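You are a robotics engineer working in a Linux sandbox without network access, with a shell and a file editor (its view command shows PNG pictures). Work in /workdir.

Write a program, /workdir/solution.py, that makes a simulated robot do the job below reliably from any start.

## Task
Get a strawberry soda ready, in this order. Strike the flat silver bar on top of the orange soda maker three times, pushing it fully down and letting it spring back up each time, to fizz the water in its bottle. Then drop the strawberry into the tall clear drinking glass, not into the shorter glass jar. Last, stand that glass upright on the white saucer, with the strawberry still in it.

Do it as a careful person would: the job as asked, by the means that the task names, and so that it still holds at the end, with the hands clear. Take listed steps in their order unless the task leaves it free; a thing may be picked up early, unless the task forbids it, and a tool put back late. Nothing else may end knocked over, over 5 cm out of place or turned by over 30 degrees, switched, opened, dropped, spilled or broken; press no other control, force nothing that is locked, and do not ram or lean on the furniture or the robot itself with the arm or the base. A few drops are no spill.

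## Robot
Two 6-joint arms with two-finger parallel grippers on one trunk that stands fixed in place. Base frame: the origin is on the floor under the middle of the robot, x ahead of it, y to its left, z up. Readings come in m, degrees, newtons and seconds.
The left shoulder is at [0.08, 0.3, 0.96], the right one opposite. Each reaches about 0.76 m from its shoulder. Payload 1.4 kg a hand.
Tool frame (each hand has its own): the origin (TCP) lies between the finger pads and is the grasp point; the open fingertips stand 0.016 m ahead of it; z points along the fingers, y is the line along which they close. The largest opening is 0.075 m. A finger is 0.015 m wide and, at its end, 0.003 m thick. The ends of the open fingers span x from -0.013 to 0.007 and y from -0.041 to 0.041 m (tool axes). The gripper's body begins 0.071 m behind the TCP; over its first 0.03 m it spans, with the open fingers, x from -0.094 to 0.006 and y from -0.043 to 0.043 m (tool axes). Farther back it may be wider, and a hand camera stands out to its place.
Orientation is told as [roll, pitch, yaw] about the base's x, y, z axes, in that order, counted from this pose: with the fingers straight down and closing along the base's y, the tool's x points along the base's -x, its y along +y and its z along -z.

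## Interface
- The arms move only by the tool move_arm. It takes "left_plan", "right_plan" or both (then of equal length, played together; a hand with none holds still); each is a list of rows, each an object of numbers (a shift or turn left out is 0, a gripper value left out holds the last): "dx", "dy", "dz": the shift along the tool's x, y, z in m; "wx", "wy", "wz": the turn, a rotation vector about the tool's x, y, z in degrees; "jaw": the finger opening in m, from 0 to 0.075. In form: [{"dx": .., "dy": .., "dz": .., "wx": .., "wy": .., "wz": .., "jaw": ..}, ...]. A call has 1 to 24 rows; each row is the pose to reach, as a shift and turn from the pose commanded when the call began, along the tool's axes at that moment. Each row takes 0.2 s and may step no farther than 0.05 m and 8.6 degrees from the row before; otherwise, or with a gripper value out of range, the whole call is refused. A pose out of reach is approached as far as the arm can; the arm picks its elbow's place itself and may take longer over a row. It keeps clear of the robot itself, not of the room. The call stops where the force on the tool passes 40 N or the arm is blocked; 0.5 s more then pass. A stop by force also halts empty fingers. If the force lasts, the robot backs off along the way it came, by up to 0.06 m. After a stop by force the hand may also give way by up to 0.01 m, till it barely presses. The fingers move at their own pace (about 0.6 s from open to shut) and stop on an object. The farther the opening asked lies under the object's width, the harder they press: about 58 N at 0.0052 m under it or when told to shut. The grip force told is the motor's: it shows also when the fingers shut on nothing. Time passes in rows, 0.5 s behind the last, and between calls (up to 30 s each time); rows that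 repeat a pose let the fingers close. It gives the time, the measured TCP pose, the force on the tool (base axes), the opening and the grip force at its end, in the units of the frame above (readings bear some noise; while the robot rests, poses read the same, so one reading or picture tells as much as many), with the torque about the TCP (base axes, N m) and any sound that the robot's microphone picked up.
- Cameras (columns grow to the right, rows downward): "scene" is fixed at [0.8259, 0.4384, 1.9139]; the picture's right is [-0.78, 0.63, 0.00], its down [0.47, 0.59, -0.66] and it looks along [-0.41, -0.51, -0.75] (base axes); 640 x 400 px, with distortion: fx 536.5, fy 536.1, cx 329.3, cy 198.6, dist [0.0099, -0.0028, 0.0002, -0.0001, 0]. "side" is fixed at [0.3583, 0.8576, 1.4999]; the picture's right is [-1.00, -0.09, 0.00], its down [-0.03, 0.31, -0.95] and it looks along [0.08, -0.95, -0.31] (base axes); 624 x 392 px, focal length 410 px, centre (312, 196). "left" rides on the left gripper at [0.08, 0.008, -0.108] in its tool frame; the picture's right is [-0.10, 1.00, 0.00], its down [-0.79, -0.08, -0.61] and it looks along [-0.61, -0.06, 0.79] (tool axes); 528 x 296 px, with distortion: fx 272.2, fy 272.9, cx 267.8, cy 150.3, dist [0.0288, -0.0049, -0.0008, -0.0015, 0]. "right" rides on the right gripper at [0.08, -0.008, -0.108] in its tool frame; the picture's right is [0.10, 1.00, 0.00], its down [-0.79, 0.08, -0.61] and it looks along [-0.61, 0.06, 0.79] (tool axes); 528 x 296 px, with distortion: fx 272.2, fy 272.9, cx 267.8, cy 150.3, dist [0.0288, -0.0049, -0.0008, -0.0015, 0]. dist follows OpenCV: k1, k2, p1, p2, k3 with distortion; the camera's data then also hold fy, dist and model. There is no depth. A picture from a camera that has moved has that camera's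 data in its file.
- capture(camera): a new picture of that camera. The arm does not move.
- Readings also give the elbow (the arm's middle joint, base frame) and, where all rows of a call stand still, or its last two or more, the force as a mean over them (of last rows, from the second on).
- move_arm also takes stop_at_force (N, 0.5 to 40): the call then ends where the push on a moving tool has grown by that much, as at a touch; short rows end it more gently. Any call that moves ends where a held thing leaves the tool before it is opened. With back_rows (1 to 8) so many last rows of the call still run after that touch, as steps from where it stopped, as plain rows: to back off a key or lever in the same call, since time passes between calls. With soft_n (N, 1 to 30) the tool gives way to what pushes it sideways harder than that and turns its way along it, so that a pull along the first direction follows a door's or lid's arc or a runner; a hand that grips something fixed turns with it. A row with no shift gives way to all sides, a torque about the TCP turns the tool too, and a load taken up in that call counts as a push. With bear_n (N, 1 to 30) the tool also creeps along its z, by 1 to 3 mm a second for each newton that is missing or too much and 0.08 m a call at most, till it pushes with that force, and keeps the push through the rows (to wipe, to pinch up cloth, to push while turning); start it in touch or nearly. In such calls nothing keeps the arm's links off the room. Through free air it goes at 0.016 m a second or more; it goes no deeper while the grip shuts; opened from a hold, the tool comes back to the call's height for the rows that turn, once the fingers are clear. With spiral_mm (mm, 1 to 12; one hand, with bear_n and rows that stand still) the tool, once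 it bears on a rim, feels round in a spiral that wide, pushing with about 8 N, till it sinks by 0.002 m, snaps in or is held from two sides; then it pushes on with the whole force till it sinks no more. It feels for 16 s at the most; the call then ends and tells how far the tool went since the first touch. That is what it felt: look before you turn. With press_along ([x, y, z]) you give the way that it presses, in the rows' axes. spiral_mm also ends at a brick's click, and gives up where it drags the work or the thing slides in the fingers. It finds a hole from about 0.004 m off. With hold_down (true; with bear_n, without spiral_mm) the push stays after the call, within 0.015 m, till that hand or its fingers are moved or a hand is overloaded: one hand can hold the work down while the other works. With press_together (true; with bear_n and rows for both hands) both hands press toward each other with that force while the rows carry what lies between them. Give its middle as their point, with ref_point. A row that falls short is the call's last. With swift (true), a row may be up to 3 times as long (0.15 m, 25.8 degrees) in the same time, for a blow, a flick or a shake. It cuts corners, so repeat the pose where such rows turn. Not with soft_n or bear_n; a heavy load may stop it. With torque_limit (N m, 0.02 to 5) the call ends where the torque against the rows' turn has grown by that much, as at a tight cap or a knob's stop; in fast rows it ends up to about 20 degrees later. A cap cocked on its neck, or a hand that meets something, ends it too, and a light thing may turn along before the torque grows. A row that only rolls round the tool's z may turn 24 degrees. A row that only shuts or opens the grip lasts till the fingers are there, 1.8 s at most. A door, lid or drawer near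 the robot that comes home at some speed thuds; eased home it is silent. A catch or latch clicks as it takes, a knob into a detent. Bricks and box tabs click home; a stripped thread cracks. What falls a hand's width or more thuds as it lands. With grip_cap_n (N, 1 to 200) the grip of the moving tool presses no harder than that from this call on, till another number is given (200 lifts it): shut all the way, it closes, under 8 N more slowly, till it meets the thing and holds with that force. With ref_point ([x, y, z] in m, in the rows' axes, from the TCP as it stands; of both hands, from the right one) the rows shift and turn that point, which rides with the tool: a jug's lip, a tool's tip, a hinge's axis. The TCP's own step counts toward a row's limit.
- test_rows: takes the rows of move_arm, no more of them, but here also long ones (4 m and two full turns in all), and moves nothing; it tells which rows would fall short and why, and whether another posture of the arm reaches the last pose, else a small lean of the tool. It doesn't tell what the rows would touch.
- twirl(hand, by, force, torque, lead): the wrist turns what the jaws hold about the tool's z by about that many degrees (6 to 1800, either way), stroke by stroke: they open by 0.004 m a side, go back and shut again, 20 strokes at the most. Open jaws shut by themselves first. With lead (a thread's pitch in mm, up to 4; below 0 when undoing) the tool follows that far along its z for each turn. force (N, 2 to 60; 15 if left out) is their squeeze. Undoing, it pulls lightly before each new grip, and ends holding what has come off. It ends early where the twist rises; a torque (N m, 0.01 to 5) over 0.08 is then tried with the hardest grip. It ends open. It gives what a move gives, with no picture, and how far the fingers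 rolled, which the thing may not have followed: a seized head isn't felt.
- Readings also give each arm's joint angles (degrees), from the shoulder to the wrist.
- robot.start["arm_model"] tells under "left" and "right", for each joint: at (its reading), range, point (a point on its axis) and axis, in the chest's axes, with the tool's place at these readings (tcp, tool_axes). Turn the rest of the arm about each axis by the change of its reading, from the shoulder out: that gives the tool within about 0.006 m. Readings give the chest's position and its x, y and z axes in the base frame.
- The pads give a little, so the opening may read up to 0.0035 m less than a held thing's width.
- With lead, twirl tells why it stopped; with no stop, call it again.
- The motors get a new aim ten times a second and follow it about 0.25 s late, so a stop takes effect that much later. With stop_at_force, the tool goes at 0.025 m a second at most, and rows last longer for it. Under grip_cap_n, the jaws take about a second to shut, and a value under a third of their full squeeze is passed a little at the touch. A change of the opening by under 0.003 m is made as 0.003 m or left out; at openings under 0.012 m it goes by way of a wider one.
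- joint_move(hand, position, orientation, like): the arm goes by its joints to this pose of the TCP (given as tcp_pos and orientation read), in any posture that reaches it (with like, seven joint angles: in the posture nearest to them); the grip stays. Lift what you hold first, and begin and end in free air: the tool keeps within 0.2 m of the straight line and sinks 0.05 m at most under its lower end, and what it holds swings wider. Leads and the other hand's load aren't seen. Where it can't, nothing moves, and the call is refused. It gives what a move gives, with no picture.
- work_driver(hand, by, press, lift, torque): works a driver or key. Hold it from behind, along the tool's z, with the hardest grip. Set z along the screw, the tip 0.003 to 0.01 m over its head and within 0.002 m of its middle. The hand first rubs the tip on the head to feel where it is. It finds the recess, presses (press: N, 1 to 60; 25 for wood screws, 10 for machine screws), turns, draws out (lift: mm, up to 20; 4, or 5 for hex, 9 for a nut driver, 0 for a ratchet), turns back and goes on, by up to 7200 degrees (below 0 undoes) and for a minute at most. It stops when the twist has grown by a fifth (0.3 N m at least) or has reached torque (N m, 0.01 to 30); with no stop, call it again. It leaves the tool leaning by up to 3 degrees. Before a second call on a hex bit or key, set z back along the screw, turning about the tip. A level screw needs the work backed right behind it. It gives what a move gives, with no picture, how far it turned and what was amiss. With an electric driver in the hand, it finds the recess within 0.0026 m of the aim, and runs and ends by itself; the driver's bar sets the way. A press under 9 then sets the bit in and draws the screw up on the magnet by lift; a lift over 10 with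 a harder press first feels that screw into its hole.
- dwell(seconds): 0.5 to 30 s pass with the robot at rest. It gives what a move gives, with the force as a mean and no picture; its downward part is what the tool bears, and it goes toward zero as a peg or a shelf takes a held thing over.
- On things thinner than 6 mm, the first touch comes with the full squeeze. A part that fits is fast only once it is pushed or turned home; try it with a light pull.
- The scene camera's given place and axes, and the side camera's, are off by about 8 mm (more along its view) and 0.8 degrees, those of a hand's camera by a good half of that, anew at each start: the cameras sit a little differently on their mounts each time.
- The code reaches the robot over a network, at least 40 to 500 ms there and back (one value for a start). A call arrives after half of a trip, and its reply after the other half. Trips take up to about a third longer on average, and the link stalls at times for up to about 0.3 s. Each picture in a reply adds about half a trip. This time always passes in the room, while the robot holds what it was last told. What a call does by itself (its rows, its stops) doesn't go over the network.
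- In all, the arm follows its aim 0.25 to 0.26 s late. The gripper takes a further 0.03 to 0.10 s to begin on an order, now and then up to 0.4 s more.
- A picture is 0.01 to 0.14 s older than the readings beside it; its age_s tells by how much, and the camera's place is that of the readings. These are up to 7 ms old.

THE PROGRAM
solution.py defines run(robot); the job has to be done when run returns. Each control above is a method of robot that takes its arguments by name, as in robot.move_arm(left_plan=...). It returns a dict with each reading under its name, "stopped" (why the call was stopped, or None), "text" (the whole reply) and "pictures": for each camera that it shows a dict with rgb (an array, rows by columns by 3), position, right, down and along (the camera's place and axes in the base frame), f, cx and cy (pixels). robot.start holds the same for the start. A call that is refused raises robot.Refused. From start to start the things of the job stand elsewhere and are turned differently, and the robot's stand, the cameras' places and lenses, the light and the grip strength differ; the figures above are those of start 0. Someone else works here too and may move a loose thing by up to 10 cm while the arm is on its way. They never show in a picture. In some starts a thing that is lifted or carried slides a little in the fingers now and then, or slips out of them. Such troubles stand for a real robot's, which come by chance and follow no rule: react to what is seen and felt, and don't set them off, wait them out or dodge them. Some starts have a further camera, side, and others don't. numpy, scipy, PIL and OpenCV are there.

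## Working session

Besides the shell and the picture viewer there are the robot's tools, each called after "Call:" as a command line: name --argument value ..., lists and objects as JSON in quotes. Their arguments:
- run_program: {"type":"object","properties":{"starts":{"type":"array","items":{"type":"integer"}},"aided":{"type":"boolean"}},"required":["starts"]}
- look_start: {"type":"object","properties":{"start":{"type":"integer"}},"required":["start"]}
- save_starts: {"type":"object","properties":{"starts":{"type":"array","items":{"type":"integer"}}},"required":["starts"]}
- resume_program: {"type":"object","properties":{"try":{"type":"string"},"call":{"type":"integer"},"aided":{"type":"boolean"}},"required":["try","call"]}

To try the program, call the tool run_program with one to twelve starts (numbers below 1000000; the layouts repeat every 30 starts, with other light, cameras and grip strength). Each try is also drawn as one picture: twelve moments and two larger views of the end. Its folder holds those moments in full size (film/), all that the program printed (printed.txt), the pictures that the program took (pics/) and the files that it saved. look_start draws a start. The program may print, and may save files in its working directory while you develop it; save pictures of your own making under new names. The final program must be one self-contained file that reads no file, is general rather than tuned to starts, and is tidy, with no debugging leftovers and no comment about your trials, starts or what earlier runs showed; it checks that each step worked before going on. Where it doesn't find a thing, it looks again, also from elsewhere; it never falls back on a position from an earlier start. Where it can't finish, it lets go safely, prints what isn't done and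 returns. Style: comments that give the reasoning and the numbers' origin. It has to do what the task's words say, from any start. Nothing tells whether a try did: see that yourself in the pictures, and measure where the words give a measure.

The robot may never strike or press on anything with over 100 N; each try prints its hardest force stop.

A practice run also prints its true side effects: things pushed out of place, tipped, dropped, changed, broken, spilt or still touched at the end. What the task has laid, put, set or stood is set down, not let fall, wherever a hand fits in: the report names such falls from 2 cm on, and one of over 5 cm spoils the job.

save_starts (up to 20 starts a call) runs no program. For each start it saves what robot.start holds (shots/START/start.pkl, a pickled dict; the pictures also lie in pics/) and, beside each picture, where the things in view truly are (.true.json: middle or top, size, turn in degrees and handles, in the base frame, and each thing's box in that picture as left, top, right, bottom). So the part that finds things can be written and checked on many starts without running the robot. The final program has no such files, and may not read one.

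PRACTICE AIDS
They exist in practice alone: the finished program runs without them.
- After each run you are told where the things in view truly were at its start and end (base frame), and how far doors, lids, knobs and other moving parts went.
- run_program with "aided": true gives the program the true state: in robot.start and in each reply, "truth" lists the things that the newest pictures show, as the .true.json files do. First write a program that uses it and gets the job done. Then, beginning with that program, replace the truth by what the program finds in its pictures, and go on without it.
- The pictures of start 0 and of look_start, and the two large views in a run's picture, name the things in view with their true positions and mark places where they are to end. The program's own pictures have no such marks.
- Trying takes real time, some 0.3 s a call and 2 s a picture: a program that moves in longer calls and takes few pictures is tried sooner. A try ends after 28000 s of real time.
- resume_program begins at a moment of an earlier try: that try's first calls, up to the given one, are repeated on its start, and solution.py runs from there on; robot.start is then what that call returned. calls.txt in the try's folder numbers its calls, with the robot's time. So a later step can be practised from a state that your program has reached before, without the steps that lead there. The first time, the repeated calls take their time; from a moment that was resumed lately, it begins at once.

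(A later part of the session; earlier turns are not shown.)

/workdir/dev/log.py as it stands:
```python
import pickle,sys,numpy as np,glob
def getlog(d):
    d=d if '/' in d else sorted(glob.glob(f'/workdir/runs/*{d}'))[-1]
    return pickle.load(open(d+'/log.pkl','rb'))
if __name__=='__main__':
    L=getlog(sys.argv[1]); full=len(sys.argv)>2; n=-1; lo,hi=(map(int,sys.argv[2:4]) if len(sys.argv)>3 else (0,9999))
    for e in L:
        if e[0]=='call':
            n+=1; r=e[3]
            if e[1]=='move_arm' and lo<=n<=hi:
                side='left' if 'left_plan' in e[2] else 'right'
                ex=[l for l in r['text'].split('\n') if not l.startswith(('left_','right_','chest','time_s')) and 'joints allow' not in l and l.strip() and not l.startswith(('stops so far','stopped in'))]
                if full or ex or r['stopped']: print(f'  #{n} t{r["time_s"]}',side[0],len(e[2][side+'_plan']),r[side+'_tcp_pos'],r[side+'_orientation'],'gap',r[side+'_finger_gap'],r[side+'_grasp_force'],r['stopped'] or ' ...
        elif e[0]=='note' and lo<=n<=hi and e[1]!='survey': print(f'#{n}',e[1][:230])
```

```bash
cd /workdir/dev && cat build.sh && cat p0_head.py && cat p3_arm.py
```

```text
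#!/bin/bash
# dev: with harness;  final: without
cd /workdir/dev
if [ "$1" = final ]; then cat p[0-9]_*.py | grep -v '#DEV' > ../solution.py; else cat p[0-9]_*.py devtail.py > ../solution.py; fi
python3 -c "import ast;ast.parse(open('/workdir/solution.py').read())" && wc -l ../solution.py
"""Fizz the water, drop the strawberry into the glass, stand the glass on the saucer.

The fixed cameras only tell roughly where to look. The arms are soft and their readings are off
by up to a centimetre, so every touch is aimed from the camera on the hand that makes it.
Lengths are in m, in the base frame unless said otherwise.
"""
import contextlib
import itertools
from dataclasses import dataclass

import cv2
import numpy as np
from scipy.spatial.transform import Rotation

UP = np.array([0.0, 0.0, 1.0])

# Sizes of the kitchen and its things, as measured.
COUNTER = 0.89
GLASS_HEIGHT, GLASS_RADIUS, GLASS_FLOOR = 0.11, 0.036, 0.008
JAR_HEIGHT = 0.085
SAUCER_HEIGHT, SAUCER_RADIUS, SAUCER_FLOOR = 0.023, 0.07, 0.005
BERRY_RADIUS = 0.0135

# Where each arm's upright first axis meets the height of its shoulder.
BASES = {"left": np.array([0.06, 0.3, 0.96]), "right": np.array([0.06, -0.3, 0.96])}


def unit(vectors):
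    return vectors / (np.linalg.norm(vectors, axis=-1, keepdims=True) + 1e-12)


def flat(vector):
    return vector * [1.0, 1.0, 0.0]


def apart(a, b):
    """Distance as seen from above."""
    return np.linalg.norm(flat(a - b), axis=-1)


def spread_over(start, end, count):
    """A column of evenly spread values that keeps half a step off both ends."""
    return start + (end - start) * ((np.arange(count) + 0.5) / count)[:, None]


def in_working_area(places):
    """Ahead of the robot's stand, and no farther than a slanted hand reaches at the counter."""
    return (places[..., 0] > 0.25) & (np.minimum(*(apart(places, base) for base in BASES.values())) < 0.69)


# ---------------------------------------------------------------------------------------------
# The arms. A hand's pose is (place of the TCP, tool axes as columns).
# ---------------------------------------------------------------------------------------------

FINGERS_DOWN = np.diag([-1.0, 1.0, -1.0])
CAMERA_AT = np.array([0.08, 0.0, -0.108])  # tool frame
TRAVEL_HEIGHT = 1.055                      # of the TCP: the fingertips pass 0.04 over the glass
WIDE_OPEN = 0.075

# From the robot's arm_model: first axis to shoulder, upper arm, forearm (set off from the elbow's
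# zero by BEND), the link between the wrist's pitch and yaw, and that yaw axis in the tool frame.
SHOULDER, UPPER_ARM, FOREARM, BEND, WRIST_LINK = 0.02, 0.264, 0.2522, np.radians(13.76), 0.074
WRIST_AT = np.array([-0.0438, 0.0, -0.1664])
# Joint ranges, less room for the corrections that come on top of a plan. The elbow's least angle
# keeps the arm from being stretched straight.
JOINTS_LOW = np.radians([-100, -70, 35, -83, -75, -108])
JOINTS_HIGH = np.radians([100, 105, 163, 83, 75, 108])

# One finger as the hand's camera sees it: (x, y beyond its inner face, z) in the tool frame.
FINGER_INNER = np.array([(-0.004, 0.0004, 0.016), (-0.013, -0.0012, 0.0), (-0.024, -0.0004, -0.0125),
                         (-0.035, 0.0012, -0.025), (-0.06, 0.0016, -0.04)])
FINGER_OUTER = np.array([(0.004, 0.0046, 0.015), (0.0045, 0.0066, 0.0), (0.005, 0.0122, -0.02),
                         (0.006, 0.0198, -0.04)])
FINGER_TIP = np.array([(0.003, 0.0, 0.016), (0.003, 0.003, 0.016)])
FINGER_ROOT = np.array([(x, y, -0.06) for x in (0.007, -0.08) for y in (0.0, 0.026)])


def toward(heading):
    return np.array([np.cos(np.radians(heading)), np.sin(np.radians(heading)), 0.0])


def attitude(heading, tilt):
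    """Tool axes with a level grip, the fingers raised by `tilt` degrees from down toward `heading`."""
    return Rotation.from_euler("ZY", [heading, -tilt], degrees=True).as_matrix() @ FINGERS_DOWN


def heading_and_tilt(axes):
    heading = np.degrees(np.arctan2(-axes[0, 1], axes[1, 1]))
    return heading, np.degrees(np.arctan2(axes[:, 2] @ toward(heading), -axes[2, 2]))


def turn_between(axes, other):
    """The rotation vector from one set of axes to another, in the former."""
    return Rotation.from_matrix(axes.T @ other).as_rotvec()


def straight(start, end, pace):
    """Poses on a straight line, at most `pace` apart and turning 190 degrees for each m of it."""
    turn = turn_between(start[1], end[1])
    count = int(np.ceil(max(np.linalg.norm(end[0] - start[0]), 0.3 * np.linalg.norm(turn), 1e-6) / pace))
    return [(start[0] + part * (end[0] - start[0]), start[1] @ Rotation.from_rotvec(part * turn).as_matrix())
            for part in np.arange(1, count + 1) / count]


def along(corners, count):
    """Evenly spaced points of a broken line."""
    way = np.r_[0, np.cumsum(np.linalg.norm(np.diff(corners, axis=0), axis=1))]
    return np.stack([np.interp(np.linspace(0, way[-1], count), way, column) for column in corners.T], 1)


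def on_fingers(points, gap):
    """Points of the one finger, placed on each of the two."""
    return [(points + [0, gap / 2, 0]) * [1, hand, 1] for hand in (1, -1)]


def hand_points(gap):
    """Points all over the hand, in the tool frame: fingers, body and wrist, camera on its stalk."""
    finger = np.vstack([along(FINGER_INNER, 9), along(FINGER_OUTER, 7), FINGER_ROOT])
    body = list(itertools.product(np.linspace(-0.094, 0.006, 6), np.linspace(-0.05, 0.05, 5), (-0.071, -0.1, -0.14)))
    stalk = along(np.array([(0.0, 0.0, -0.12), CAMERA_AT]), 5)
    return np.vstack([*on_fingers(finger, gap), body, stalk, block(CAMERA_AT - 0.02, CAMERA_AT + 0.02, 0.01)])


class Setback(Exception):
    """This attempt has failed; the step starts again from a fresh look."""


class Arm:
    """One arm. Its joints are soft, so it keeps apart what it was told (aim) and where it is."""

    def __init__(self, robot, side):
        self.robot, self.side, self.base = robot, side, BASES[side]
        self.outward = 1 if side == "left" else -1
        self.mount_error = np.zeros(3)  # where the camera sits, less where it is said to; tool frame
        self.load = None                # the name of what it holds
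        self.read(robot.start)
        self.aim = self.place, self.axes

    def read(self, reply):
        self.place = np.array(reply[self.side + "_tcp_pos"], float)
        self.axes = Rotation.from_euler("xyz", reply[self.side + "_orientation"], degrees=True).as_matrix() @ FINGERS_DOWN
        self.gap = reply[self.side + "_finger_gap"]

    # Geometry

    def heading_to(self, place):
        return np.degrees(np.arctan2(place[1] - self.base[1], place[0] - self.base[0]))

    def joints(self, place, axes):
        """Joint angles for a pose, elbow up. Beyond reach, those of the stretched arm."""
        wrist, fingers = place + axes @ WRIST_AT - self.base, axes[:, 2]
        out = unit(flat(wrist))
        across = np.cross(UP, out)
        pitch = np.arctan2(fingers @ out, fingers[2]) % (2 * np.pi)
        link = np.sin(pitch) * out + np.cos(pitch) * UP
        ahead, above = wrist @ out - WRIST_LINK * np.sin(pitch) - SHOULDER, wrist[2] - WRIST_LINK * np.cos(pitch)
        elbow = np.arccos(np.clip((ahead ** 2 + above ** 2 - UPPER_ARM ** 2 - FOREARM ** 2)
                                  / (2 * UPPER_ARM * FOREARM), -1, 1))
        shoulder = np.arctan2(ahead, above) - np.arctan2(FOREARM * np.sin(elbow), UPPER_ARM + FOREARM * np.cos(elbow))
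        yaw = np.arcsin(np.clip(fingers @ across, -1, 1))
        unrolled = across * np.cos(yaw) - link * np.sin(yaw)
        roll = np.arctan2(np.cross(unrolled, axes[:, 1]) @ fingers, unrolled @ axes[:, 1])
        return np.array([np.arctan2(out[1], out[0]), shoulder, elbow + BEND, pitch - shoulder - elbow - BEND, yaw, roll])

    def pose_at(self, joints):
        swing, shoulder, elbow, wrist, yaw, roll = joints
        out = toward(np.degrees(swing))
        upper, fore, link = (np.sin(angle) * out + np.cos(angle) * UP
                             for angle in (shoulder, shoulder + elbow - BEND, shoulder + elbow + wrist))
        fingers = link * np.cos(yaw) + np.cross(UP, out) * np.sin(yaw)
        unrolled = np.cross(UP, out) * np.cos(yaw) - link * np.sin(yaw)
        closing = unrolled * np.cos(roll) + np.cross(fingers, unrolled) * np.sin(roll)
        axes = np.stack([np.cross(closing, fingers), closing, fingers], 1)
        return self.base + SHOULDER * out + UPPER_ARM * upper + FOREARM * fore + WRIST_LINK * link - axes @ WRIST_AT, axes

    def reaches(self, place, axes):
        joints = self.joints(place, axes)
        return bool(np.all((JOINTS_LOW < joints) & (joints < JOINTS_HIGH)))

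    def steepest(self, place, heading, least_tilt):
        """The pose here with the least tilt that is in reach (raised fingers reach farther), or None."""
        poses = ((place, attitude(heading, tilt)) for tilt in np.arange(least_tilt, 121, 5))
        return next((pose for pose in poses if self.reaches(*pose)), None)

    def over(self, place, axes):
        """The pose at travelling height straight above this one, or None."""
        heading, tilt = heading_and_tilt(axes)
        return (self.steepest(flat(place) + TRAVEL_HEIGHT * UP, heading, tilt)
                or self.steepest(flat(place) + TRAVEL_HEIGHT * UP, self.heading_to(place), 20))

    def drawn_in(self, heading):
        """A pose from which the arm can swing round clear of all that stands on the counter."""
        return self.base + 0.25 * toward(heading) + 0.15 * UP, attitude(heading, 25)

    # Moving

    def follow(self, poses, jaw=None, **options):
        """Aim at the poses in turn, and give the last reply. Only a blow may end in a stop."""
        for first in range(0, len(poses), 24):
            batch, (origin, axes) = poses[first:first + 24], self.aim
            rows = [dict(zip(("dx", "dy", "dz", "wx", "wy", "wz"),
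                             map(float, [*axes.T @ (place - origin), *np.degrees(turn_between(axes, turned))])),
                         **({} if jaw is None else {"jaw": float(jaw)})) for place, turned in batch]
            reply = self.robot.move_arm(**{self.side + "_plan": rows}, **options)
            self.read(reply)
            # After a stop, or a row that fell short, the robot aims at where the hand has got to.
            cut_short = reply["stopped"] or "out of reach" in reply["text"]
            self.aim = (self.place, self.axes) if cut_short else batch[-1]
            if self.load and (self.gap < self.held_gap - 0.01 or "left the tool" in (reply["stopped"] or "")):
                lost, self.load = self.load, None
                raise Setback(f"the {lost} slipped out of the fingers")
            if reply["stopped"] and not options.get("swift"):
                raise Setback(reply["stopped"])
        return reply

    def line(self, place, axes, pace=0.03, **options):
        return self.follow(straight(self.aim, (place, axes), pace), **options)

    def swing(self, place, axes, pace=0.04, **options):
        """Go by even turns of the joints: unlike a straight line, that never leaves the arm's reach."""
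        start, end = self.joints(*self.aim), self.joints(place, axes)
        for count in itertools.count(1):
            poses = [self.aim] + [self.pose_at(joints) for joints in np.linspace(start, end, count + 1)[1:]]
            if all(len(straight(a, b, pace)) == 1 for a, b in zip(poses, poses[1:])):
                return self.follow(poses[1:], **options)

    def glide(self, place, axes, **options):
        """Go straight, which keeps the height and stays over the counter, if all the way is in reach."""
        in_reach = all(self.reaches(*pose) for pose in straight(self.aim, (place, axes), 0.03))
        return (self.line if in_reach else self.swing)(place, axes, **options)

    def shift(self, place, axes=None, pace=0.02, **options):
        """Move the aim by what the hand lacks to this pose, which makes up for its sag."""
        turned = self.aim[1] if axes is None else axes @ self.axes.T @ self.aim[1]
        return self.line(self.aim[0] + place - self.place, turned, pace, **options)

    def settle(self, place, axes=None, within=0.002):
        """Shift till the hand is there; the joints' friction swallows part of each small move."""
        for _ in range(6):
            if np.linalg.norm(place - self.place) > within:
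                self.shift(place, axes)

    def grip(self, name, force, least, most):
        """Shut the fingers on a thing whose width is between `least` and `most`."""
        self.follow([self.aim], 0.0, grip_cap_n=force)
        note(name, 'gap', self.gap)  #DEV
        if not least < self.gap < most:
            raise Setback(f"the fingers missed the {name}")
        self.load, self.held_gap = name, self.gap

    def release(self, jaw):
        self.load = None
        self.follow([self.aim], jaw)

    # Seeing

    def snapshot(self):
        return self.robot.capture(camera=self.side)["pictures"][self.side], self.place, self.axes, self.gap

    def view(self, picture, place, axes, gap):
        picture = {**picture, "position": picture["position"] + axes @ self.mount_error}
        view = View(picture, doubt=0.055)  # the hand is turned 2 to 6 degrees off its reading
        for finger in on_fingers(np.vstack([FINGER_INNER, FINGER_OUTER, FINGER_ROOT]), gap):
            view.hide(place + finger @ axes.T)
        return view

    def look(self):
        return self.view(*self.snapshot())

    def calibrate(self, snapshots):
        """Find where the camera sits on the hand, from the edges of the dark fingers."""
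        views = [(View(picture), *rest) for picture, *rest in snapshots]
        edges = ((along(FINGER_INNER, 16), (0, 1, 0)), (along(FINGER_OUTER, 20), (0, -1, 0)),
                 (along(FINGER_TIP, 3), (0, 0, -1)))

        def score(errors, width):
            steps = [view.step("light", view.edge(place + (points - errors[:, None]) @ axes.T,
                                                  axes @ (np.array(inward) * [1, hand, 1])), width)
                     for view, place, axes, gap in views for curve, inward in edges
                     for hand, points in zip((1, -1), on_fingers(curve, gap))]
            return np.tanh(-np.nan_to_num(np.hstack(steps)) / 0.8).mean(1)

        self.mount_error = refine(score, [np.zeros(3)], [0.006] * 3, [8, 4, 2, 1.5])[0]
```

```bash
cd /workdir/dev && sed -n 1,290p p4_job.py
```

```text
# ---------------------------------------------------------------------------------------------
# The job
# ---------------------------------------------------------------------------------------------

class Unfinished(Exception):
    """The job can't be taken further."""


MAKER, BERRY, GLASS, SAUCER = "soda maker", "strawberry", "glass", "saucer"
FINDERS = {MAKER: find_makers, BERRY: find_berries, GLASS: find_glasses, SAUCER: find_saucers}
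ENOUGH = {MAKER: 0.55, BERRY: 0.5, GLASS: 0.37, SAUCER: 0.4}  # the least scores that count as seen
SIZES = {GLASS: (GLASS_RADIUS, GLASS_HEIGHT), SAUCER: (SAUCER_RADIUS, SAUCER_HEIGHT)}
COUNTER_MIDDLE = np.array([0.5, 0.0, COUNTER])
NUDGED = 0.14  # how far from its last place a thing is sought: someone's 0.1 m, and our own error

BERRY_JAW = 0.05
BERRY_PAD = np.array([-0.001, 0.0, 0.008])  # the spot of the pads that takes the berry; tool frame
BERRY_WAIST = 0.013                         # its height then, which leaves the tips 0.004 off the counter
GLASS_WAIST = 0.062  # over the glass's centre of weight, and the gripper's body clears the rim by 0.012
CARRY_LIFT = 2 * SAUCER_HEIGHT  # clears the saucer even if the glass slides by 0.02, yet is no long fall


@dataclass
class Hold:
    """How the glass sits in the hand."""
    foot: np.ndarray     # its foot, in the tool frame
    tilt: float          # the hand's tilt that keeps it upright
    berry: float = None  # how high over the foot the top of the berry in it was first seen
    slid: float = 0.0

    def pose(self, place, heading):
        """The hand's pose that has the glass upright with its foot at this place."""
        axes = attitude(heading, self.tilt)
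        return place - axes @ self.foot, axes

    def watch(self, arm):
        """Follow the glass as it slides. That hardly shows on the glass, but well on the berry in it."""
        view, foot = arm.look(), arm.place + arm.axes @ self.foot
        ray = over_berry(view)
        level = view.eye[2] + apart(view.eye, foot) * ray[2] / np.linalg.norm(flat(ray)) - foot[2]
        if self.berry is None:
            self.berry = level
        self.foot = self.foot + (level - self.berry) * UP @ arm.axes
        note('watch', level - self.berry, self.foot, arm.gap, view=view, found=[])  #DEV
        self.slid += self.berry - level
        # Held near its rim, the glass hangs askew by up to 12 degrees; so it is put down and gripped anew.
        if self.slid > 0.01:
            self.slid = 0.0
            raise Setback("the glass has slid in the fingers")


class Job:
    def __init__(self, robot):
        self.robot = robot
        self.arms = [Arm(robot, side) for side in BASES]
        self.working = None  # the arm that is out; the other is parked
        self.places = {}     # where each thing was last seen
        self.leads = {}      # where the last survey puts the things that no close look has found yet
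        self.surveys = 0
        self.swerve = 0      # degrees by which the hand heads off the straight way to a thing
        self.strikes = 0
        self.berry_in = False
        self.at_glass = False  # whether the working hand's fingers are at or round the glass
        self.hold = None

    # Getting about

    def rise(self, arm):
        if arm.place[2] < TRAVEL_HEIGHT - 0.025:
            arm.line(*(arm.over(arm.place, arm.axes) or arm.drawn_in(arm.heading_to(arm.place))))

    def park(self):
        arm = self.working
        self.rise(arm)
        arm.swing(*arm.drawn_in(arm.heading_to(arm.place)))
        arm.swing(*arm.drawn_in(35 * arm.outward))
        self.working = None

    def travel(self, arm, place, axes, jaw=WIDE_OPEN):
        """Take a hand to a pose at travelling height or above."""
        if self.working not in (None, arm):
            self.park()
        self.working = arm
        self.rise(arm)
        here, there = arm.heading_to(arm.place), arm.heading_to(place)
        if max(arm.place[2], place[2]) > TRAVEL_HEIGHT + 0.1:  # to or from the bar
            arm.swing(*arm.drawn_in(here))
            arm.swing(*arm.drawn_in(there))
        arm.glide(place, axes, jaw=None if arm.load else jaw)

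    def nearest(self, place):
        return min(self.arms, key=lambda arm: apart(arm.base, place))

    def clearance(self, arm, poses, gap, *others):
        """The least room between the hand at these poses and the soda maker, its own arm or these things."""
        maker = self.places[MAKER]
        # Upright cylinders, as (place, radius, height over the counter).
        around = [(maker + [-0.05, 0, 0], 0.095, 0.02), (maker + [-0.05, 0, 0], 0.055, 0.365),
                  (maker + [0.06, 0, 0], 0.06, 0.365), (arm.base, 0.05, 0.35)]
        around += [(self.places[name], *SIZES[name]) for name in others]
        points = np.vstack([place + hand_points(gap) @ axes.T for place, axes in poses])
        return min(np.maximum(apart(points, place) - radius, points[:, 2] - COUNTER - height).min()
                   for place, radius, height in around)

    def free_spots(self, *others):
        """Places clear of these things and as far out as glass and saucer, from the middle outward."""
        ahead = (self.places[GLASS][0] + self.places[SAUCER][0]) / 2
        spots = (np.array([ahead, aside, COUNTER]) for aside in sorted(np.arange(-0.3, 0.31, 0.02), key=abs))
        return [spot for spot in spots if all(apart(spot, self.places[name]) > 0.13 for name in others)]

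    # Looking

    def survey(self):
        """Sweep the counter with each hand's camera, and list where the things may be."""
        views = []
        for arm in self.arms:
            snapshots = []
            for heading in ((10, -20, -45), (25, -5, -33))[self.surveys % 2]:
                self.travel(arm, *arm.drawn_in(heading * arm.outward))
                snapshots.append(arm.snapshot())
            # Each pose of the arms hides another part of the counter from the fixed cameras.
            views += [View(self.robot.capture(camera=camera)["pictures"][camera])
                      for camera in ("scene", "side") if camera in self.robot.start["pictures"]]
            if not self.surveys:
                arm.calibrate(snapshots)
            views += [arm.view(*snapshot) for snapshot in snapshots]
        self.surveys += 1
        for view in views: note('survey', view=view, found=[])  #DEV
        for name, find in FINDERS.items():
            if name not in self.places:
                seen = [sighting for view in views for sighting in find(view, COUNTER_MIDDLE, 0.6)
                        if sighting.score > ENOUGH[name] and not (name == GLASS and is_jar(view, sighting))]
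                self.leads[name] = self.agree(seen, ENOUGH[name])
        note('leads', self.leads)  #DEV

    @staticmethod
    def agree(sightings, enough):
        """Places that the sightings point to, those with the most support first."""
        places = np.array([sighting.place for sighting in sightings]).reshape(-1, 3)
        weights = np.array([max(sighting.score - enough, 0) ** 2 for sighting in sightings])
        close = apart(places[:, None], places[None]) < 0.06
        leads = []
        while weights.any() and len(leads) < 3:
            members = close[np.argmax(close @ weights)]
            leads.append(flat(np.average(places, 0, weights * members)) + COUNTER * UP)
            weights[members] = 0
        return leads

    def vantage(self, arm, name, place):
        """A pose whose camera has the thing whole in view, between and just under the fingertips."""
        heading = arm.heading_to(place) + self.swerve
        if name == MAKER:
            return arm.steepest(place + BAR_END - 0.24 * toward(heading) - 0.04 * UP, heading, 50) or arm.drawn_in(heading)
        middle, off_fingers = (GLASS_HEIGHT / 2, 24 if arm.load else 28) if name == GLASS else (0.015, 23)
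        for tilt in range(15, 56, 5):
            axes = attitude(heading, tilt)
            camera = axes @ CAMERA_AT
            back = (TRAVEL_HEIGHT + camera[2] - COUNTER - middle) * np.tan(np.radians(tilt + off_fingers))
            pose = flat(place - camera) - back * toward(heading) + TRAVEL_HEIGHT * UP, axes
            if arm.reaches(*pose):
                return pose
        return arm.drawn_in(heading)

    def spot(self, view, name, near, reach=NUDGED):
        """The thing in this picture, or None. Its place is kept."""
        found = FINDERS[name](view, near, reach)
        if name == GLASS and name not in self.places:
            found = [glass for glass in found if not is_jar(view, glass)]
        note(name, [(s.place.round(3).tolist(), round(s.score, 2), round(s.share, 2)) for s in found[:2]], view=view, found=found)  #DEV
        found = rescue(view, name, near, reach, found)  #DEV
        if not found or found[0].score < ENOUGH[name] * max(found[0].share, 0.45):
            # What lies behind a clear or white thing may hide it, so the next look is from elsewhere.
            self.swerve = {0: 20, 20: -20, -20: 0}[self.swerve]
            return None
        self.places[name] = found[0].place
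        return found[0]

    def expect(self, view, name, near, within):
        """The thing, which has to be where the move that is under way was planned for."""
        seen = self.spot(view, name, near)
        if not seen or apart(seen.place, near) > within:
            raise Setback(f"the {name} isn't where it was")
        return seen

    def guesses(self, name):
        """Where to look for a thing: at its last place, then where one survey after another points."""
        last = self.places.get(name)
        if last is not None:
            yield last
            yield last - 0.08 * unit(flat(last - self.nearest(last).base))  # it may lie under the hand
            del self.places[name]
        for _ in range(2):
            if name not in self.leads:
                self.survey()
            yield from self.leads.pop(name)
        if last is not None:
            self.places[name] = last

    def inspect(self, name, arm=None):
        """Go and see the thing from close by. Gives its sighting and the view."""
        for guess in self.guesses(name):
            for _ in range(3):
                looker = arm or self.nearest(guess)
                self.travel(looker, *self.vantage(looker, name, guess))
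                view = looker.look()
                seen = self.spot(view, name, guess)
                if not seen:
                    break
                if apart(seen.place, guess) < 0.035:
                    return seen, view
                guess = seen.place
        raise Unfinished(f"the {name} is nowhere to be seen")

    def get_ready(self):
        for arm in self.arms:
            # The hands may hang in front of the counter's edge, so first straight up.
            arm.line(flat(arm.place) - [0.005, 0, 0] + max(arm.place[2], 1.01) * UP, attitude(0, 5))
            self.working = arm
            self.park()
        for name in (SAUCER, BERRY, GLASS):
            self.inspect(name)
        return True

    # Fizzing

    def fizz(self):
        maker, _ = self.inspect(MAKER)
        arm, heading = self.working, self.working.heading_to(maker.point(BAR_END))
        # A second look from just before the bar, where the hand's wrong tilt hardly matters.
        before = arm.steepest(maker.point(BAR_END) - 0.1 * toward(heading) - 0.015 * UP, heading, 65)
        if before is None:
            raise Unfinished("the bar is out of reach")
        arm.swing(*before, jaw=0.05)
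        bar = self.expect(arm.look(), MAKER, maker.place, 0.06).point(BAR_END)
        # The fingers point a little up, so that their flat undersides meet the bar at its very end.
        # They start 0.048 over it, for which the sagging arm is aimed 0.01 higher, and they
        # overlap it by 0.034, or by less if the arm is too short.
        for beyond in (0.008, 0.002, -0.004):
            raised = arm.steepest(bar + beyond * toward(heading) + 0.058 * UP, heading, 100)
            if raised and heading_and_tilt(raised[1])[1] < 118:
                break
        if raised is None:
            raise Unfinished("the bar is out of reach")
        note('beyond', beyond)  #DEV
        # Nearly shut, so that the bar can't pass between them.
        arm.swing(bar - 0.07 * toward(heading) + 0.033 * UP, attitude(heading, 90), jaw=0.02)
        try:
            while self.strikes < 3:
                self.strike(arm, raised[0] - 0.01 * UP, raised[1])
        finally:
            arm.line(arm.place - 0.08 * toward(heading), attitude(heading, 90))
        return True

    def strike(self, arm, place, axes):
        """One blow, from this pose down to the bar's stop and up again."""
        heading, tilt = heading_and_tilt(axes)
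        # Coming in from before the bar makes sure that it has been free to spring right up.
        arm.line(place - 0.05 * toward(heading), axes)
        arm.shift(place, pace=0.03)
        arm.settle(place, within=0.008)
        note('up', arm.place - place, 'lever', lever())  #DEV
        # The bar clicks halfway, and stops 0.02 down, where it needs some 5 N. The soft arm gives that
        # only when held back by up to 0.07, while it yields backward and its wrist by 12 degrees.
        # So it is aimed 0.09 past the stop, and it is no mishap if it then calls itself blocked.
        # Three rows make 0.25 m/s; a faster hand meets the stop with over 40 N.
        down = arm.aim[0] - 0.15 * UP + 0.012 * toward(heading), attitude(heading, tilt - 12)
        replies = [arm.follow(straight(arm.aim, down, 0.055), swift=True)]
        note('strike', tilt, arm.place - place, 'lever', lever())  #DEV
        if arm.place[2] < place[2] - 0.095:
            raise Setback("the fingers went past the bar")
        if not replies[0]["stopped"] and arm.place[2] < down[0][2] + 0.085:
            replies.append(arm.follow([(flat(down[0]) + (arm.place[2] - 0.09) * UP, down[1])], swift=True))
            note('deeper', arm.place - place, 'lever', lever())  #DEV
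        clicked = any("click" in reply["text"] for reply in replies)
        self.strikes += clicked
        arm.line(place + 0.01 * UP, axes, pace=0.045)
        if not clicked:
            raise Setback("the bar didn't click")

    # The strawberry

    def plan_berry_grip(self, arms, berry):
        """The best (arm, gripping pose, pose just before it) that keeps the hand off the other things."""
        others = [GLASS, SAUCER] if apart(berry, self.places[SAUCER]) > SAUCER_RADIUS else [GLASS]
        best, least = None, np.inf
        for arm, swerve, tilt in itertools.product(arms, range(-105, 106, 15), range(0, 51, 5)):
            axes = attitude(arm.heading_to(berry) + swerve, tilt)
            grip = berry + BERRY_WAIST * UP - axes @ BERRY_PAD, axes
```

```bash
cd /workdir/dev && sed -n 291,700p p4_job.py; cat devtail.py
```

```text
            before = grip[0] - 0.04 * axes[:, 2], axes
            cost = abs(swerve) / 90 + abs(tilt - 20) / 45 + 5 * max(apart(arm.base, self.places[GLASS]) - 0.5, 0)
            if cost > least or not (arm.reaches(*grip) and arm.reaches(*before) and arm.over(*before)):
                continue
            way = [grip, *straight(grip, before, 0.02), *straight(before, arm.over(*before), 0.03)]
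            room = self.clearance(arm, way, BERRY_JAW, *others)
            cost += 100 * max(0.025 - room, 0)
            if room > 0.002 and cost < least:
                best, least = (arm, grip, before), cost
        return best

    def pick_berry(self):
        plan = self.plan_berry_grip(self.arms, self.places[BERRY])
        berry, _ = self.inspect(BERRY, plan and plan[0])
        if apart(berry.place, self.places[GLASS]) < GLASS_RADIUS:
            raise Setback("the strawberry seems to be in the glass after all")
        plan = self.plan_berry_grip([self.working], berry.place) or self.plan_berry_grip(self.arms, berry.place)
        if plan is None:
            self.put_glass_aside()
            raise Setback("no hand can get at the strawberry")
        arm, grip, before = plan
        note('berry plan', arm.side, heading_and_tilt(grip[1]), arm.heading_to(grip[0]))  #DEV
        self.travel(arm, *arm.over(*before), jaw=BERRY_JAW)
        arm.line(before[0] + 0.01 * UP, before[1])
        for back in (0.02, 0.0):
            seen = self.expect(arm.look(), BERRY, berry.place, 0.03)
            arm.settle(grip[0] + seen.place - berry.place - back * grip[1][:, 2], within=0.002 + back / 10)
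        # 4 N holds its few grams well and stays under the 7 N that would dent it.
        arm.grip(BERRY, 4, 0.018, 0.036)
        # Straight up at first, for the counter's edge may be close behind it.
        arm.shift(arm.place + 0.03 * UP, pace=0.015)

    def lay_berry(self, arm, spots):
        """Lay the berry on the first of these spots that the hand gets at."""
        for spot in spots:
            plan = self.plan_berry_grip([arm], spot)
            if plan:
                _, grip, before = plan
                self.travel(arm, *arm.over(*before))
                arm.line(*before)
                arm.settle(grip[0] + 0.005 * UP, within=0.004)
                arm.release(BERRY_JAW)
                self.places[BERRY] = spot
                return
        raise Unfinished("there is no room to lay the strawberry down")

    def release_berry(self, arm):
        """Bring the berry just over the rim and let go, if the glass is still seen under it."""
        glass, _ = self.inspect(GLASS, arm)
        heading = arm.heading_to(glass.place) + self.swerve
        # At 25 degrees or more, the gripper's body hardly juts out beyond the glass.
        pose = arm.steepest(flat(glass.point(GLASS_HEIGHT * UP)) + (TRAVEL_HEIGHT + 0.01) * UP, heading, 25)
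        if pose is None or heading_and_tilt(pose[1])[1] > 75:
            self.lay_berry(arm, self.free_spots(GLASS, SAUCER))
            raise Setback("the glass is out of this arm's reach")
        arm.glide(*pose)
        arm.settle(glass.point((GLASS_HEIGHT + 0.035) * UP) - arm.axes @ BERRY_PAD, within=0.003)
        glass = self.expect(arm.look(), GLASS, glass.place, 0.025)
        arm.settle(glass.point((GLASS_HEIGHT + 0.035) * UP) - arm.axes @ BERRY_PAD, within=0.005)
        arm.release(arm.gap + 0.015)

    def see_berry_in(self, glass, view):
        self.berry_in = False
        for berry in find_berries(view, glass.place, 0.1):
            # Where the line of sight meets the level at which a berry lies in the glass. Inside,
            # that is within 0.014 of the axis; outside, 0.036 or more from it.
            ray, up = berry.place + BERRY_RADIUS * UP - view.eye, glass.axes[:, 2]
            middle = glass.point((GLASS_FLOOR + BERRY_RADIUS) * UP)
            off = np.linalg.norm(view.eye + ray * ((middle - view.eye) @ up) / (ray @ up) - middle)
            note('in glass?', off, berry.score)  #DEV
            if off < 0.026 and berry.score > 0.3:
                self.berry_in, self.places[BERRY] = True, glass.place
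        return self.berry_in

    def drop_berry(self):
        holder = next((arm for arm in self.arms if arm.load), None)
        if holder is None:
            if self.see_berry_in(*self.inspect(GLASS)):
                return True
            self.pick_berry()
        self.release_berry(holder or self.working)
        return False

    # The glass

    def glass_poses(self, arm, foot):
        """The best (gripping pose, pose before it) for a glass that stands or is to stand here, or None."""
        best, least = None, np.inf
        for swerve, tilt in itertools.product(range(-60, 61, 10), (50, 55, 60)):
            heading = arm.heading_to(foot) + swerve
            grip = foot + GLASS_WAIST * UP, attitude(heading, tilt)
            before = grip[0] - 0.065 * toward(heading), grip[1]
            cost = abs(swerve - self.swerve) / 40 + abs(tilt - 55) / 10
            # Sagging under the glass, the hand is aimed up to 0.025 higher than it carries.
            if cost > least or not (arm.reaches(grip[0] + (CARRY_LIFT + 0.025) * UP, grip[1])
                                    and arm.reaches(*before) and arm.over(*before)):
                continue
            room = self.clearance(arm, [grip, before], WIDE_OPEN, SAUCER)
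            cost += 100 * max(0.02 - room, 0)
            if room > 0.002 and cost < least:
                best, least = (grip, before), cost
        return best

    def carrier(self, goal):
        """The arm that takes the glass there with the least stretch, and its heading there; or None."""
        glass = self.places[GLASS]
        for arm in sorted(self.arms, key=lambda arm: max(apart(arm.base, glass), apart(arm.base, goal))):
            poses = self.glass_poses(arm, glass) and self.glass_poses(arm, goal)
            if poses:
                return arm, heading_and_tilt(poses[0][1])[0]
        return None

    def sight_saucer(self, arm, heading):
        """See the saucer from about the pose that will stand the glass on it, where the arm errs alike."""
        planned = self.places[SAUCER]
        saucer, _ = self.inspect(SAUCER, arm)
        if apart(saucer.place, planned) > 0.04:
            raise Setback("the saucer isn't where it was")
        for back, swerve in itertools.product((0.075, 0.115), (0, -15, 15, -30, 30)):
            # Any closer or higher, and the saucer leaves the picture.
            low = (saucer.place - back * toward(heading + swerve) + (GLASS_WAIST + 0.015) * UP,
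                   attitude(heading + swerve, 55))
            if arm.reaches(*low) and arm.over(*low) and self.clearance(arm, [low], WIDE_OPEN, GLASS) > 0.02:
                self.travel(arm, *arm.over(*low))
                arm.line(*low)
                return self.expect(arm.look(), SAUCER, saucer.place, 0.03)
        return saucer

    def grip_glass(self, arm):
        """Slide the open fingers round the glass, with 0.004 to spare a side, and shut them."""
        planned = self.inspect(GLASS, arm)[0].place
        poses = self.glass_poses(arm, planned)
        if poses is None:
            raise Setback("the glass is out of this arm's reach")
        grip, before = poses
        self.travel(arm, *arm.over(*before))
        arm.line(before[0] + 0.005 * UP, before[1])
        self.at_glass = True
        for back in (0.055, 0.04, 0.0):
            glass = self.expect(arm.look(), GLASS, planned, 0.035)
            arm.settle(glass.point(GLASS_WAIST * UP) - back * unit(grip[0] - before[0]), within=0.0015 if back else 0.004)
        arm.grip(GLASS, 25, 0.06, 0.074)
        # The fingers have centred it between them.
        self.hold = Hold((glass.place - arm.place) @ arm.axes * [1, 0, 1], heading_and_tilt(arm.axes)[1])

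    def carry_glass(self, arm, goal, heading):
        """Lift the glass and take it over the goal, in short hops with a look before each."""
        start = flat(arm.place + arm.axes @ self.hold.foot) + self.places[GLASS][2] * UP
        # The appliances stand at the back, so it goes sideways at the nearer of the two distances.
        near, far = sorted((start, goal), key=lambda place: place[0])
        corners = np.array([start, [near[0], far[1], far[2]], goal])
        count = 2 + int(np.abs(goal - start).sum() / 0.06)
        for place, turn in zip(along(corners, count), np.linspace(heading_and_tilt(arm.axes)[0], heading, count)):
            if self.berry_in:
                self.hold.watch(arm)
            arm.settle(*self.hold.pose(place + CARRY_LIFT * UP, turn), within=0.008)
            if self.berry_in and apart(place, self.places[SAUCER]) > SAUCER_RADIUS + GLASS_RADIUS + 0.02:
                self.places[GLASS] = place  # the latest spot where it can be put down

    def lower_glass(self, arm, place, heading):
        """Lower the glass till what is under it has taken its weight."""
        if self.berry_in:
            self.hold.watch(arm)
        arm.settle(*self.hold.pose(place + 0.03 * UP, heading), within=0.003)
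        over, axes = self.hold.pose(place + 0.015 * UP, heading)
        arm.shift(over, axes)
        # The glass weighs the hand down by up to 0.02, so the aim goes on that far after the touch.
        sag = arm.aim[0][2] - arm.place[2]
        for _ in range(14):
            arm.shift(flat(over) + (arm.place[2] - 0.007) * UP, axes)
            note('lower', arm.place[2] - over[2] + 0.015, arm.aim[0] - arm.place, heading_and_tilt(arm.axes), arm.gap)  #DEV
            if arm.aim[0][2] - arm.place[2] < sag - 0.022:
                break

    def leave_glass(self, arm):
        arm.release(WIDE_OPEN)
        self.at_glass = False
        arm.shift(arm.place - 0.07 * toward(heading_and_tilt(arm.axes)[0]), pace=0.012)

    def stand_glass(self, arm, spot, heading):
        """Stand the held glass on a bare spot of the counter."""
        self.carry_glass(arm, spot, heading)
        self.lower_glass(arm, spot, heading)
        self.places[GLASS] = spot
        self.leave_glass(arm)

    def put_glass_aside(self):
        """Stand the glass near the middle, where it is in nothing's way and both arms reach it."""
        for spot in self.free_spots(BERRY, SAUCER):
            carrier = self.carrier(spot)
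            if carrier:
                self.grip_glass(carrier[0])
                return self.stand_glass(carrier[0], spot, carrier[1])
        raise Unfinished("no hand can get at the glass")

    def place_glass(self):
        glass, view = self.inspect(GLASS)
        if not self.see_berry_in(glass, view):
            self.persist(self.drop_berry)
            return False
        if apart(glass.place, self.places[SAUCER]) < 0.05:
            # The glass stands flat within 0.014 of the saucer's middle; beyond, it leans on the slope.
            saucer = self.spot(view, SAUCER, glass.place)
            note('on saucer?', saucer and apart(saucer.place, glass.place))  #DEV
            if saucer and apart(saucer.place, glass.place) < 0.014:
                return True
        if not any(self.glass_poses(arm, self.places[SAUCER]) for arm in self.arms):
            raise Unfinished("no hand can get at the saucer")
        carrier = self.carrier(self.places[SAUCER])
        if carrier is None:
            self.put_glass_aside()
            return False
        arm, heading = carrier
        saucer = self.sight_saucer(arm, heading)
        self.grip_glass(arm)
        self.carry_glass(arm, saucer.place, heading)
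        self.lower_glass(arm, saucer.point(SAUCER_FLOOR * UP), heading)
        # Only this low does the camera see the saucer again, half of it and through the glass.
        self.expect(arm.look().trust(saucer), SAUCER, saucer.place, 0.018)
        self.places[GLASS] = self.places[BERRY] = saucer.place
        self.leave_glass(arm)
        return False

    # The whole

    def put_glass_back(self):
        """A glass that a setback has left in the hand goes down where that is safe."""
        arm = self.working
        if arm and arm.load == GLASS:
            self.stand_glass(arm, self.places[GLASS], heading_and_tilt(arm.axes)[0])

    def draw_back(self):
        """A low, empty hand opens and draws back the way it came."""
        arm = self.working
        if arm is None or arm.load:
            return
        if self.at_glass:
            self.leave_glass(arm)
        elif arm.place[2] < COUNTER + GLASS_HEIGHT:
            arm.release(np.clip(arm.gap, BERRY_JAW, WIDE_OPEN))
            arm.shift(arm.place - 0.03 * arm.axes[:, 2])

    def persist(self, step):
        """Repeat a step till it sees that it is done."""
        trouble, self.swerve = "it doesn't look done", 0
        for _ in range(12):
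            try:
                self.put_glass_back()
                if step():
                    return
            except Setback as setback:
                trouble = setback
                note('SETBACK', setback)  #DEV
                with contextlib.suppress(Setback):
                    self.draw_back()
        raise Unfinished(trouble)

    def finish(self):
        """Put down the berry if it is still held, and take the hands away."""
        for arm in self.arms:
            if arm.load == BERRY:
                self.lay_berry(arm, [self.places[BERRY], *self.free_spots(GLASS, SAUCER)])
        if self.working:
            self.park()
        return True


def run(robot):
    job = Job(robot)
    steps = [("find the things", job.get_ready), ("strike the bar three times", job.fizz),
             ("drop the strawberry into the glass", job.drop_berry),
             ("stand the glass on the saucer", job.place_glass)]
    try:
        while steps:
            job.persist(steps[0][1])
            steps.pop(0)
    except (Unfinished, robot.Refused) as trouble:
        print(f"Not done: {'; '.join(name for name, _ in steps)} ({trouble}).")
    try:
        job.persist(job.finish)
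    except (Unfinished, robot.Refused) as trouble:
        print(f"The hands aren't clear ({trouble}).")


# ---- development harness ----
import pickle, traceback, time
_LOG = []; _T = {}
def _fmt(x):
    if isinstance(x, (float, np.floating)): return f'{x:.4f}'
    if isinstance(x, np.ndarray): return str(x.round(4).tolist())
    if isinstance(x, dict): return '{' + ', '.join(f'{k}: {_fmt(v)}' for k, v in x.items()) + '}'
    if isinstance(x, (list, tuple)): return '[' + ', '.join(map(_fmt, x)) + ']'
    return str(x)
_NAMES = {'glass': 'water glass', 'saucer': 'saucer', 'strawberry': 'strawberry', 'soda maker': 'soda maker lever'}
def note(*a, view=None, found=None):
    extra = ''
    if view is not None:
        _LOG.append(('spot', a[0], dict(eye=view.eye, picture=view.picture, open=np.packbits(view.open), doubt=view.doubt), [vars(f) for f in found], dict(_T)))
        if _NAMES.get(a[0]) in _T: extra = ' true ' + str(_T[_NAMES[a[0]]]['centre'])
    _LOG.append(('note', ' '.join(map(_fmt, a)) + extra))
def lever(): return _T.get('soda maker lever', {}).get('now')
RESCUE = False
def rescue(view, name, near, reach, found):
    if not RESCUE or name not in (GLASS, SAUCER) or _NAMES[name] not in _T: return found
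    c = np.array(_T[_NAMES[name]]['centre']) - [0, 0, 0.055 if name == GLASS else 0.012]
    good = bool(found) and found[0].score >= ENOUGH[name] * max(found[0].share, 0.5)
    if good and apart(found[0].place, c) < 0.04: return found
    if apart(c, near) > 0.04:
        if good: note('RESCUE false', name)
        return []
    note('RESCUE', name); found = FINDERS[name](view, c, 0.02)
    for f in found: f.score = 1
    return found
class _Robot:
    def __init__(s, r): s.r = r; s.start = r.start; s.Refused = r.Refused; s.n = 0; _LOG.append(('call', 'start', {}, r.start)); s.truth(r.start)
    def truth(s, reply): _T.update({t['name']: t for t in reply.get('truth', [])})
    def __getattr__(s, name):
        def call(**kw):
            reply = getattr(s.r, name)(**kw); s.n += 1; s.truth(reply); _LOG.append(('call', name, kw, reply))
            return reply
        return call
_run = run
def run(robot):
    t0 = time.process_time()
    try: _run(_Robot(robot))
    except Exception: print(traceback.format_exc())
    finally:
        print('cpu', round(time.process_time() - t0)); pickle.dump(_LOG, open('log.pkl', 'wb'))
```

```bash
cd /workdir/dev && cat summ.py && for s in 2 3 12 29 15; do echo == $s; python3 log.py 020_start$s | grep -E "strike|deeper|click|SETBACK|STOP|blocked" | cut -c1-200; done
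```

```text
import sys,glob,re,os
from log import *
for d in sorted(glob.glob(f'/workdir/runs/{sys.argv[1]}_*'),key=lambda d:int(d.split('start')[-1])):
    if not os.path.exists(d+'/log.pkl'): continue
    L=getlog(d); n=-1; out=[]; lev=[]; T={}; hist={}
    for e in L:
        if e[0]=='call':
            n+=1; r=e[3]
            for t in r.get('truth',[]):
                if t['name'] in('water glass','saucer','strawberry'):
                    c=np.array(t['centre']); h=hist.setdefault(t['name'],[(n,c)])
                    if np.linalg.norm(c-h[-1][1])>0.0025: h.append((n,c))
            if r.get('stopped'): out.append(f'#{n} STOP '+re.sub(r'.*hand\): |;.*|\(the read.*','',r['stopped'])[:60])
        elif e[0]=='note':
            s=e[1]
            if s.startswith(('strike','deeper')): lev.append(s.split()[-1][:3])
            if s.startswith(('RESCUE','SETBACK','glass gap','on saucer')): out.append(f'#{n} '+s[:50])
    g=hist['water glass']; s=hist['saucer']
    pre=[(k,((c-g[0][1])*1000).round().astype(int).tolist()) for k,c in g[1:] if np.linalg.norm(c-g[0][1])<0.03 and abs(c[2]-g[0][1][2])<0.004][:3]
    print(d.split('/')[-1],n,'calls; lever',' '.join(lev),'| final',((g[-1][1]-s[-1][1])*1000).round().astype(int).tolist(),'nudged',pre,'\n   ','; '.join(out)[:700], open(d+'/printed.txt').read().strip().replace('\n',' ')[-200:])
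== 2
  #46 t86.1 r 3 [0.657, -0.0749, 1.2456] [-178.3, -75.0, -160.7] gap 0.0202 0.8  ['heard: click']
#46 strike 100.0000 [0.0057, 0.0035, -0.0517] lever 7.3000
  #51 t92.0 r 3 [0.6539, -0.0778, 1.2639] [-178.2, -71.6, -161.0] gap 0.0202 0.4 stopped in row 3 (right hand): the arm was blocked (hand on something outside); the commanded pose is now the measured 
#51 strike 100.0000 [0.0026, 0.0006, -0.0334] lever 1.7000
  #55 t96.4 r 3 [0.6488, -0.0792, 1.2406] [-177.3, -80.5, -161.5] gap 0.02 0.0  ['heard: click']
#55 strike 100.0000 [-0.0025, -0.0008, -0.0567] lever 7.3000
#56 deeper [-0.0038, -0.0001, -0.0572] lever 7.3000
== 3
  #44 t98.7 l 3 [0.6882, 0.1674, 1.2788] [178.2, -60.9, 169.7] gap 0.02 0.0 stopped in row 3 (left hand): the arm was blocked (hand on something outside); the commanded pose is now the measured one ['
#44 strike 110.0000 [-0.0085, -0.0007, -0.0327] lever 2.0000
  #48 t104.8 l 3 [0.6799, 0.1699, 1.2705] [178.3, -67.8, 169.3] gap 0.02 0.1 stopped in row 3 (left hand): the arm was blocked (hand on something outside); the commanded pose is now the measured one [
#48 strike 110.0000 [-0.0168, 0.0018, -0.041] lever 2.0000
  #52 t110.7 l 3 [0.6854, 0.1698, 1.2528] [179.2, -70.7, 168.8] gap 0.02 0.1  ['heard: click']
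#52 strike 110.0000 [-0.0113, 0.0017, -0.0587] lever 7.3000
#53 deeper [-0.0146, 0.0021, -0.06] lever 7.3000
== 12
  #44 t87.2 l 3 [0.6934, 0.1691, 1.2731] [178.6, -61.1, 169.8] gap 0.0198 0.0 stopped in row 3 (left hand): the arm was blocked (hand on something outside); the commanded pose is now the measured one 
#44 strike 110.0000 [-0.0079, 0.0012, -0.0313] lever 1.9000
  #49 t93.8 l 3 [0.689, 0.1692, 1.267] [179.7, -66.2, 168.6] gap 0.0198 0.0 stopped in row 3 (left hand): the arm was blocked (hand on something outside); the commanded pose is now the measured one ['
#49 strike 110.0000 [-0.0123, 0.0013, -0.0374] lever 2.1000
  #54 t100.0 l 3 [0.691, 0.168, 1.2477] [179.8, -70.1, 168.6] gap 0.0198 0.0  ['heard: click']
#54 strike 110.0000 [-0.0103, 0.0001, -0.0567] lever 7.3000
#55 deeper [-0.0112, 0.0023, -0.0576] lever 7.3000
#129 SETBACK the glass has slid in the fingers
== 29
  #48 t98.0 l 3 [0.6968, 0.2207, 1.2561] [178.5, -64.5, 173.7] gap 0.0198 0.4  ['heard: click']
#48 strike 110.0000 [-0.0031, 0.0009, -0.0522] lever 7.3000
  #53 t105.1 l 3 [0.6941, 0.2225, 1.2749] [-178.8, -61.6, 171.5] gap 0.0198 0.4 stopped in row 3 (left hand): the arm was blocked (hand on something outside); the commanded pose is now the measured on
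#53 strike 110.0000 [-0.0058, 0.0027, -0.0334] lever 1.6000
  #58 t111.0 l 3 [0.6894, 0.2228, 1.2493] [-179.6, -69.9, 172.1] gap 0.0198 0.0  ['heard: click']
#58 strike 110.0000 [-0.0105, 0.003, -0.059] lever 7.3000
  #59 t112.5 l 1 [0.6836, 0.2245, 1.2673] [-179.4, -64.4, 172.1] gap 0.0198 0.0 stopped in row 1 (left hand): the arm was blocked (hand on something outside); the commanded pose is now the measured on
#59 deeper [-0.0163, 0.0047, -0.041] lever 1.9000
#72 SETBACK the strawberry isn't where it was
#103 SETBACK the glass isn't where it was
== 15
  #55 t106.8 r 3 [0.6451, 0.0109, 1.2552] [-179.5, -57.2, -151.6] gap 0.0202 0.0 stopped in row 3 (right hand): the arm was blocked (hand on something outside); the commanded pose is now the measured 
#55 strike 115.0000 [-0.0081, -0.0089, -0.0366] lever 1.0000
  #60 t112.7 r 3 [0.6402, 0.0086, 1.2503] [-179.9, -61.1, -151.6] gap 0.0199 0.3 stopped in row 3 (right hand): the arm was blocked (hand on something outside); the commanded pose is now the measured 
#60 strike 115.0000 [-0.013, -0.0112, -0.0415] lever 1.3000
  #65 t118.6 r 3 [0.6398, 0.0088, 1.2502] [-179.4, -61.3, -151.9] gap 0.0202 0.4 stopped in row 3 (right hand): the arm was blocked (hand on something outside); the commanded pose is now the measured 
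#65 strike 115.0000 [-0.0134, -0.011, -0.0416] lever 1.3000
#76 SETBACK the strawberry isn't where it was
```

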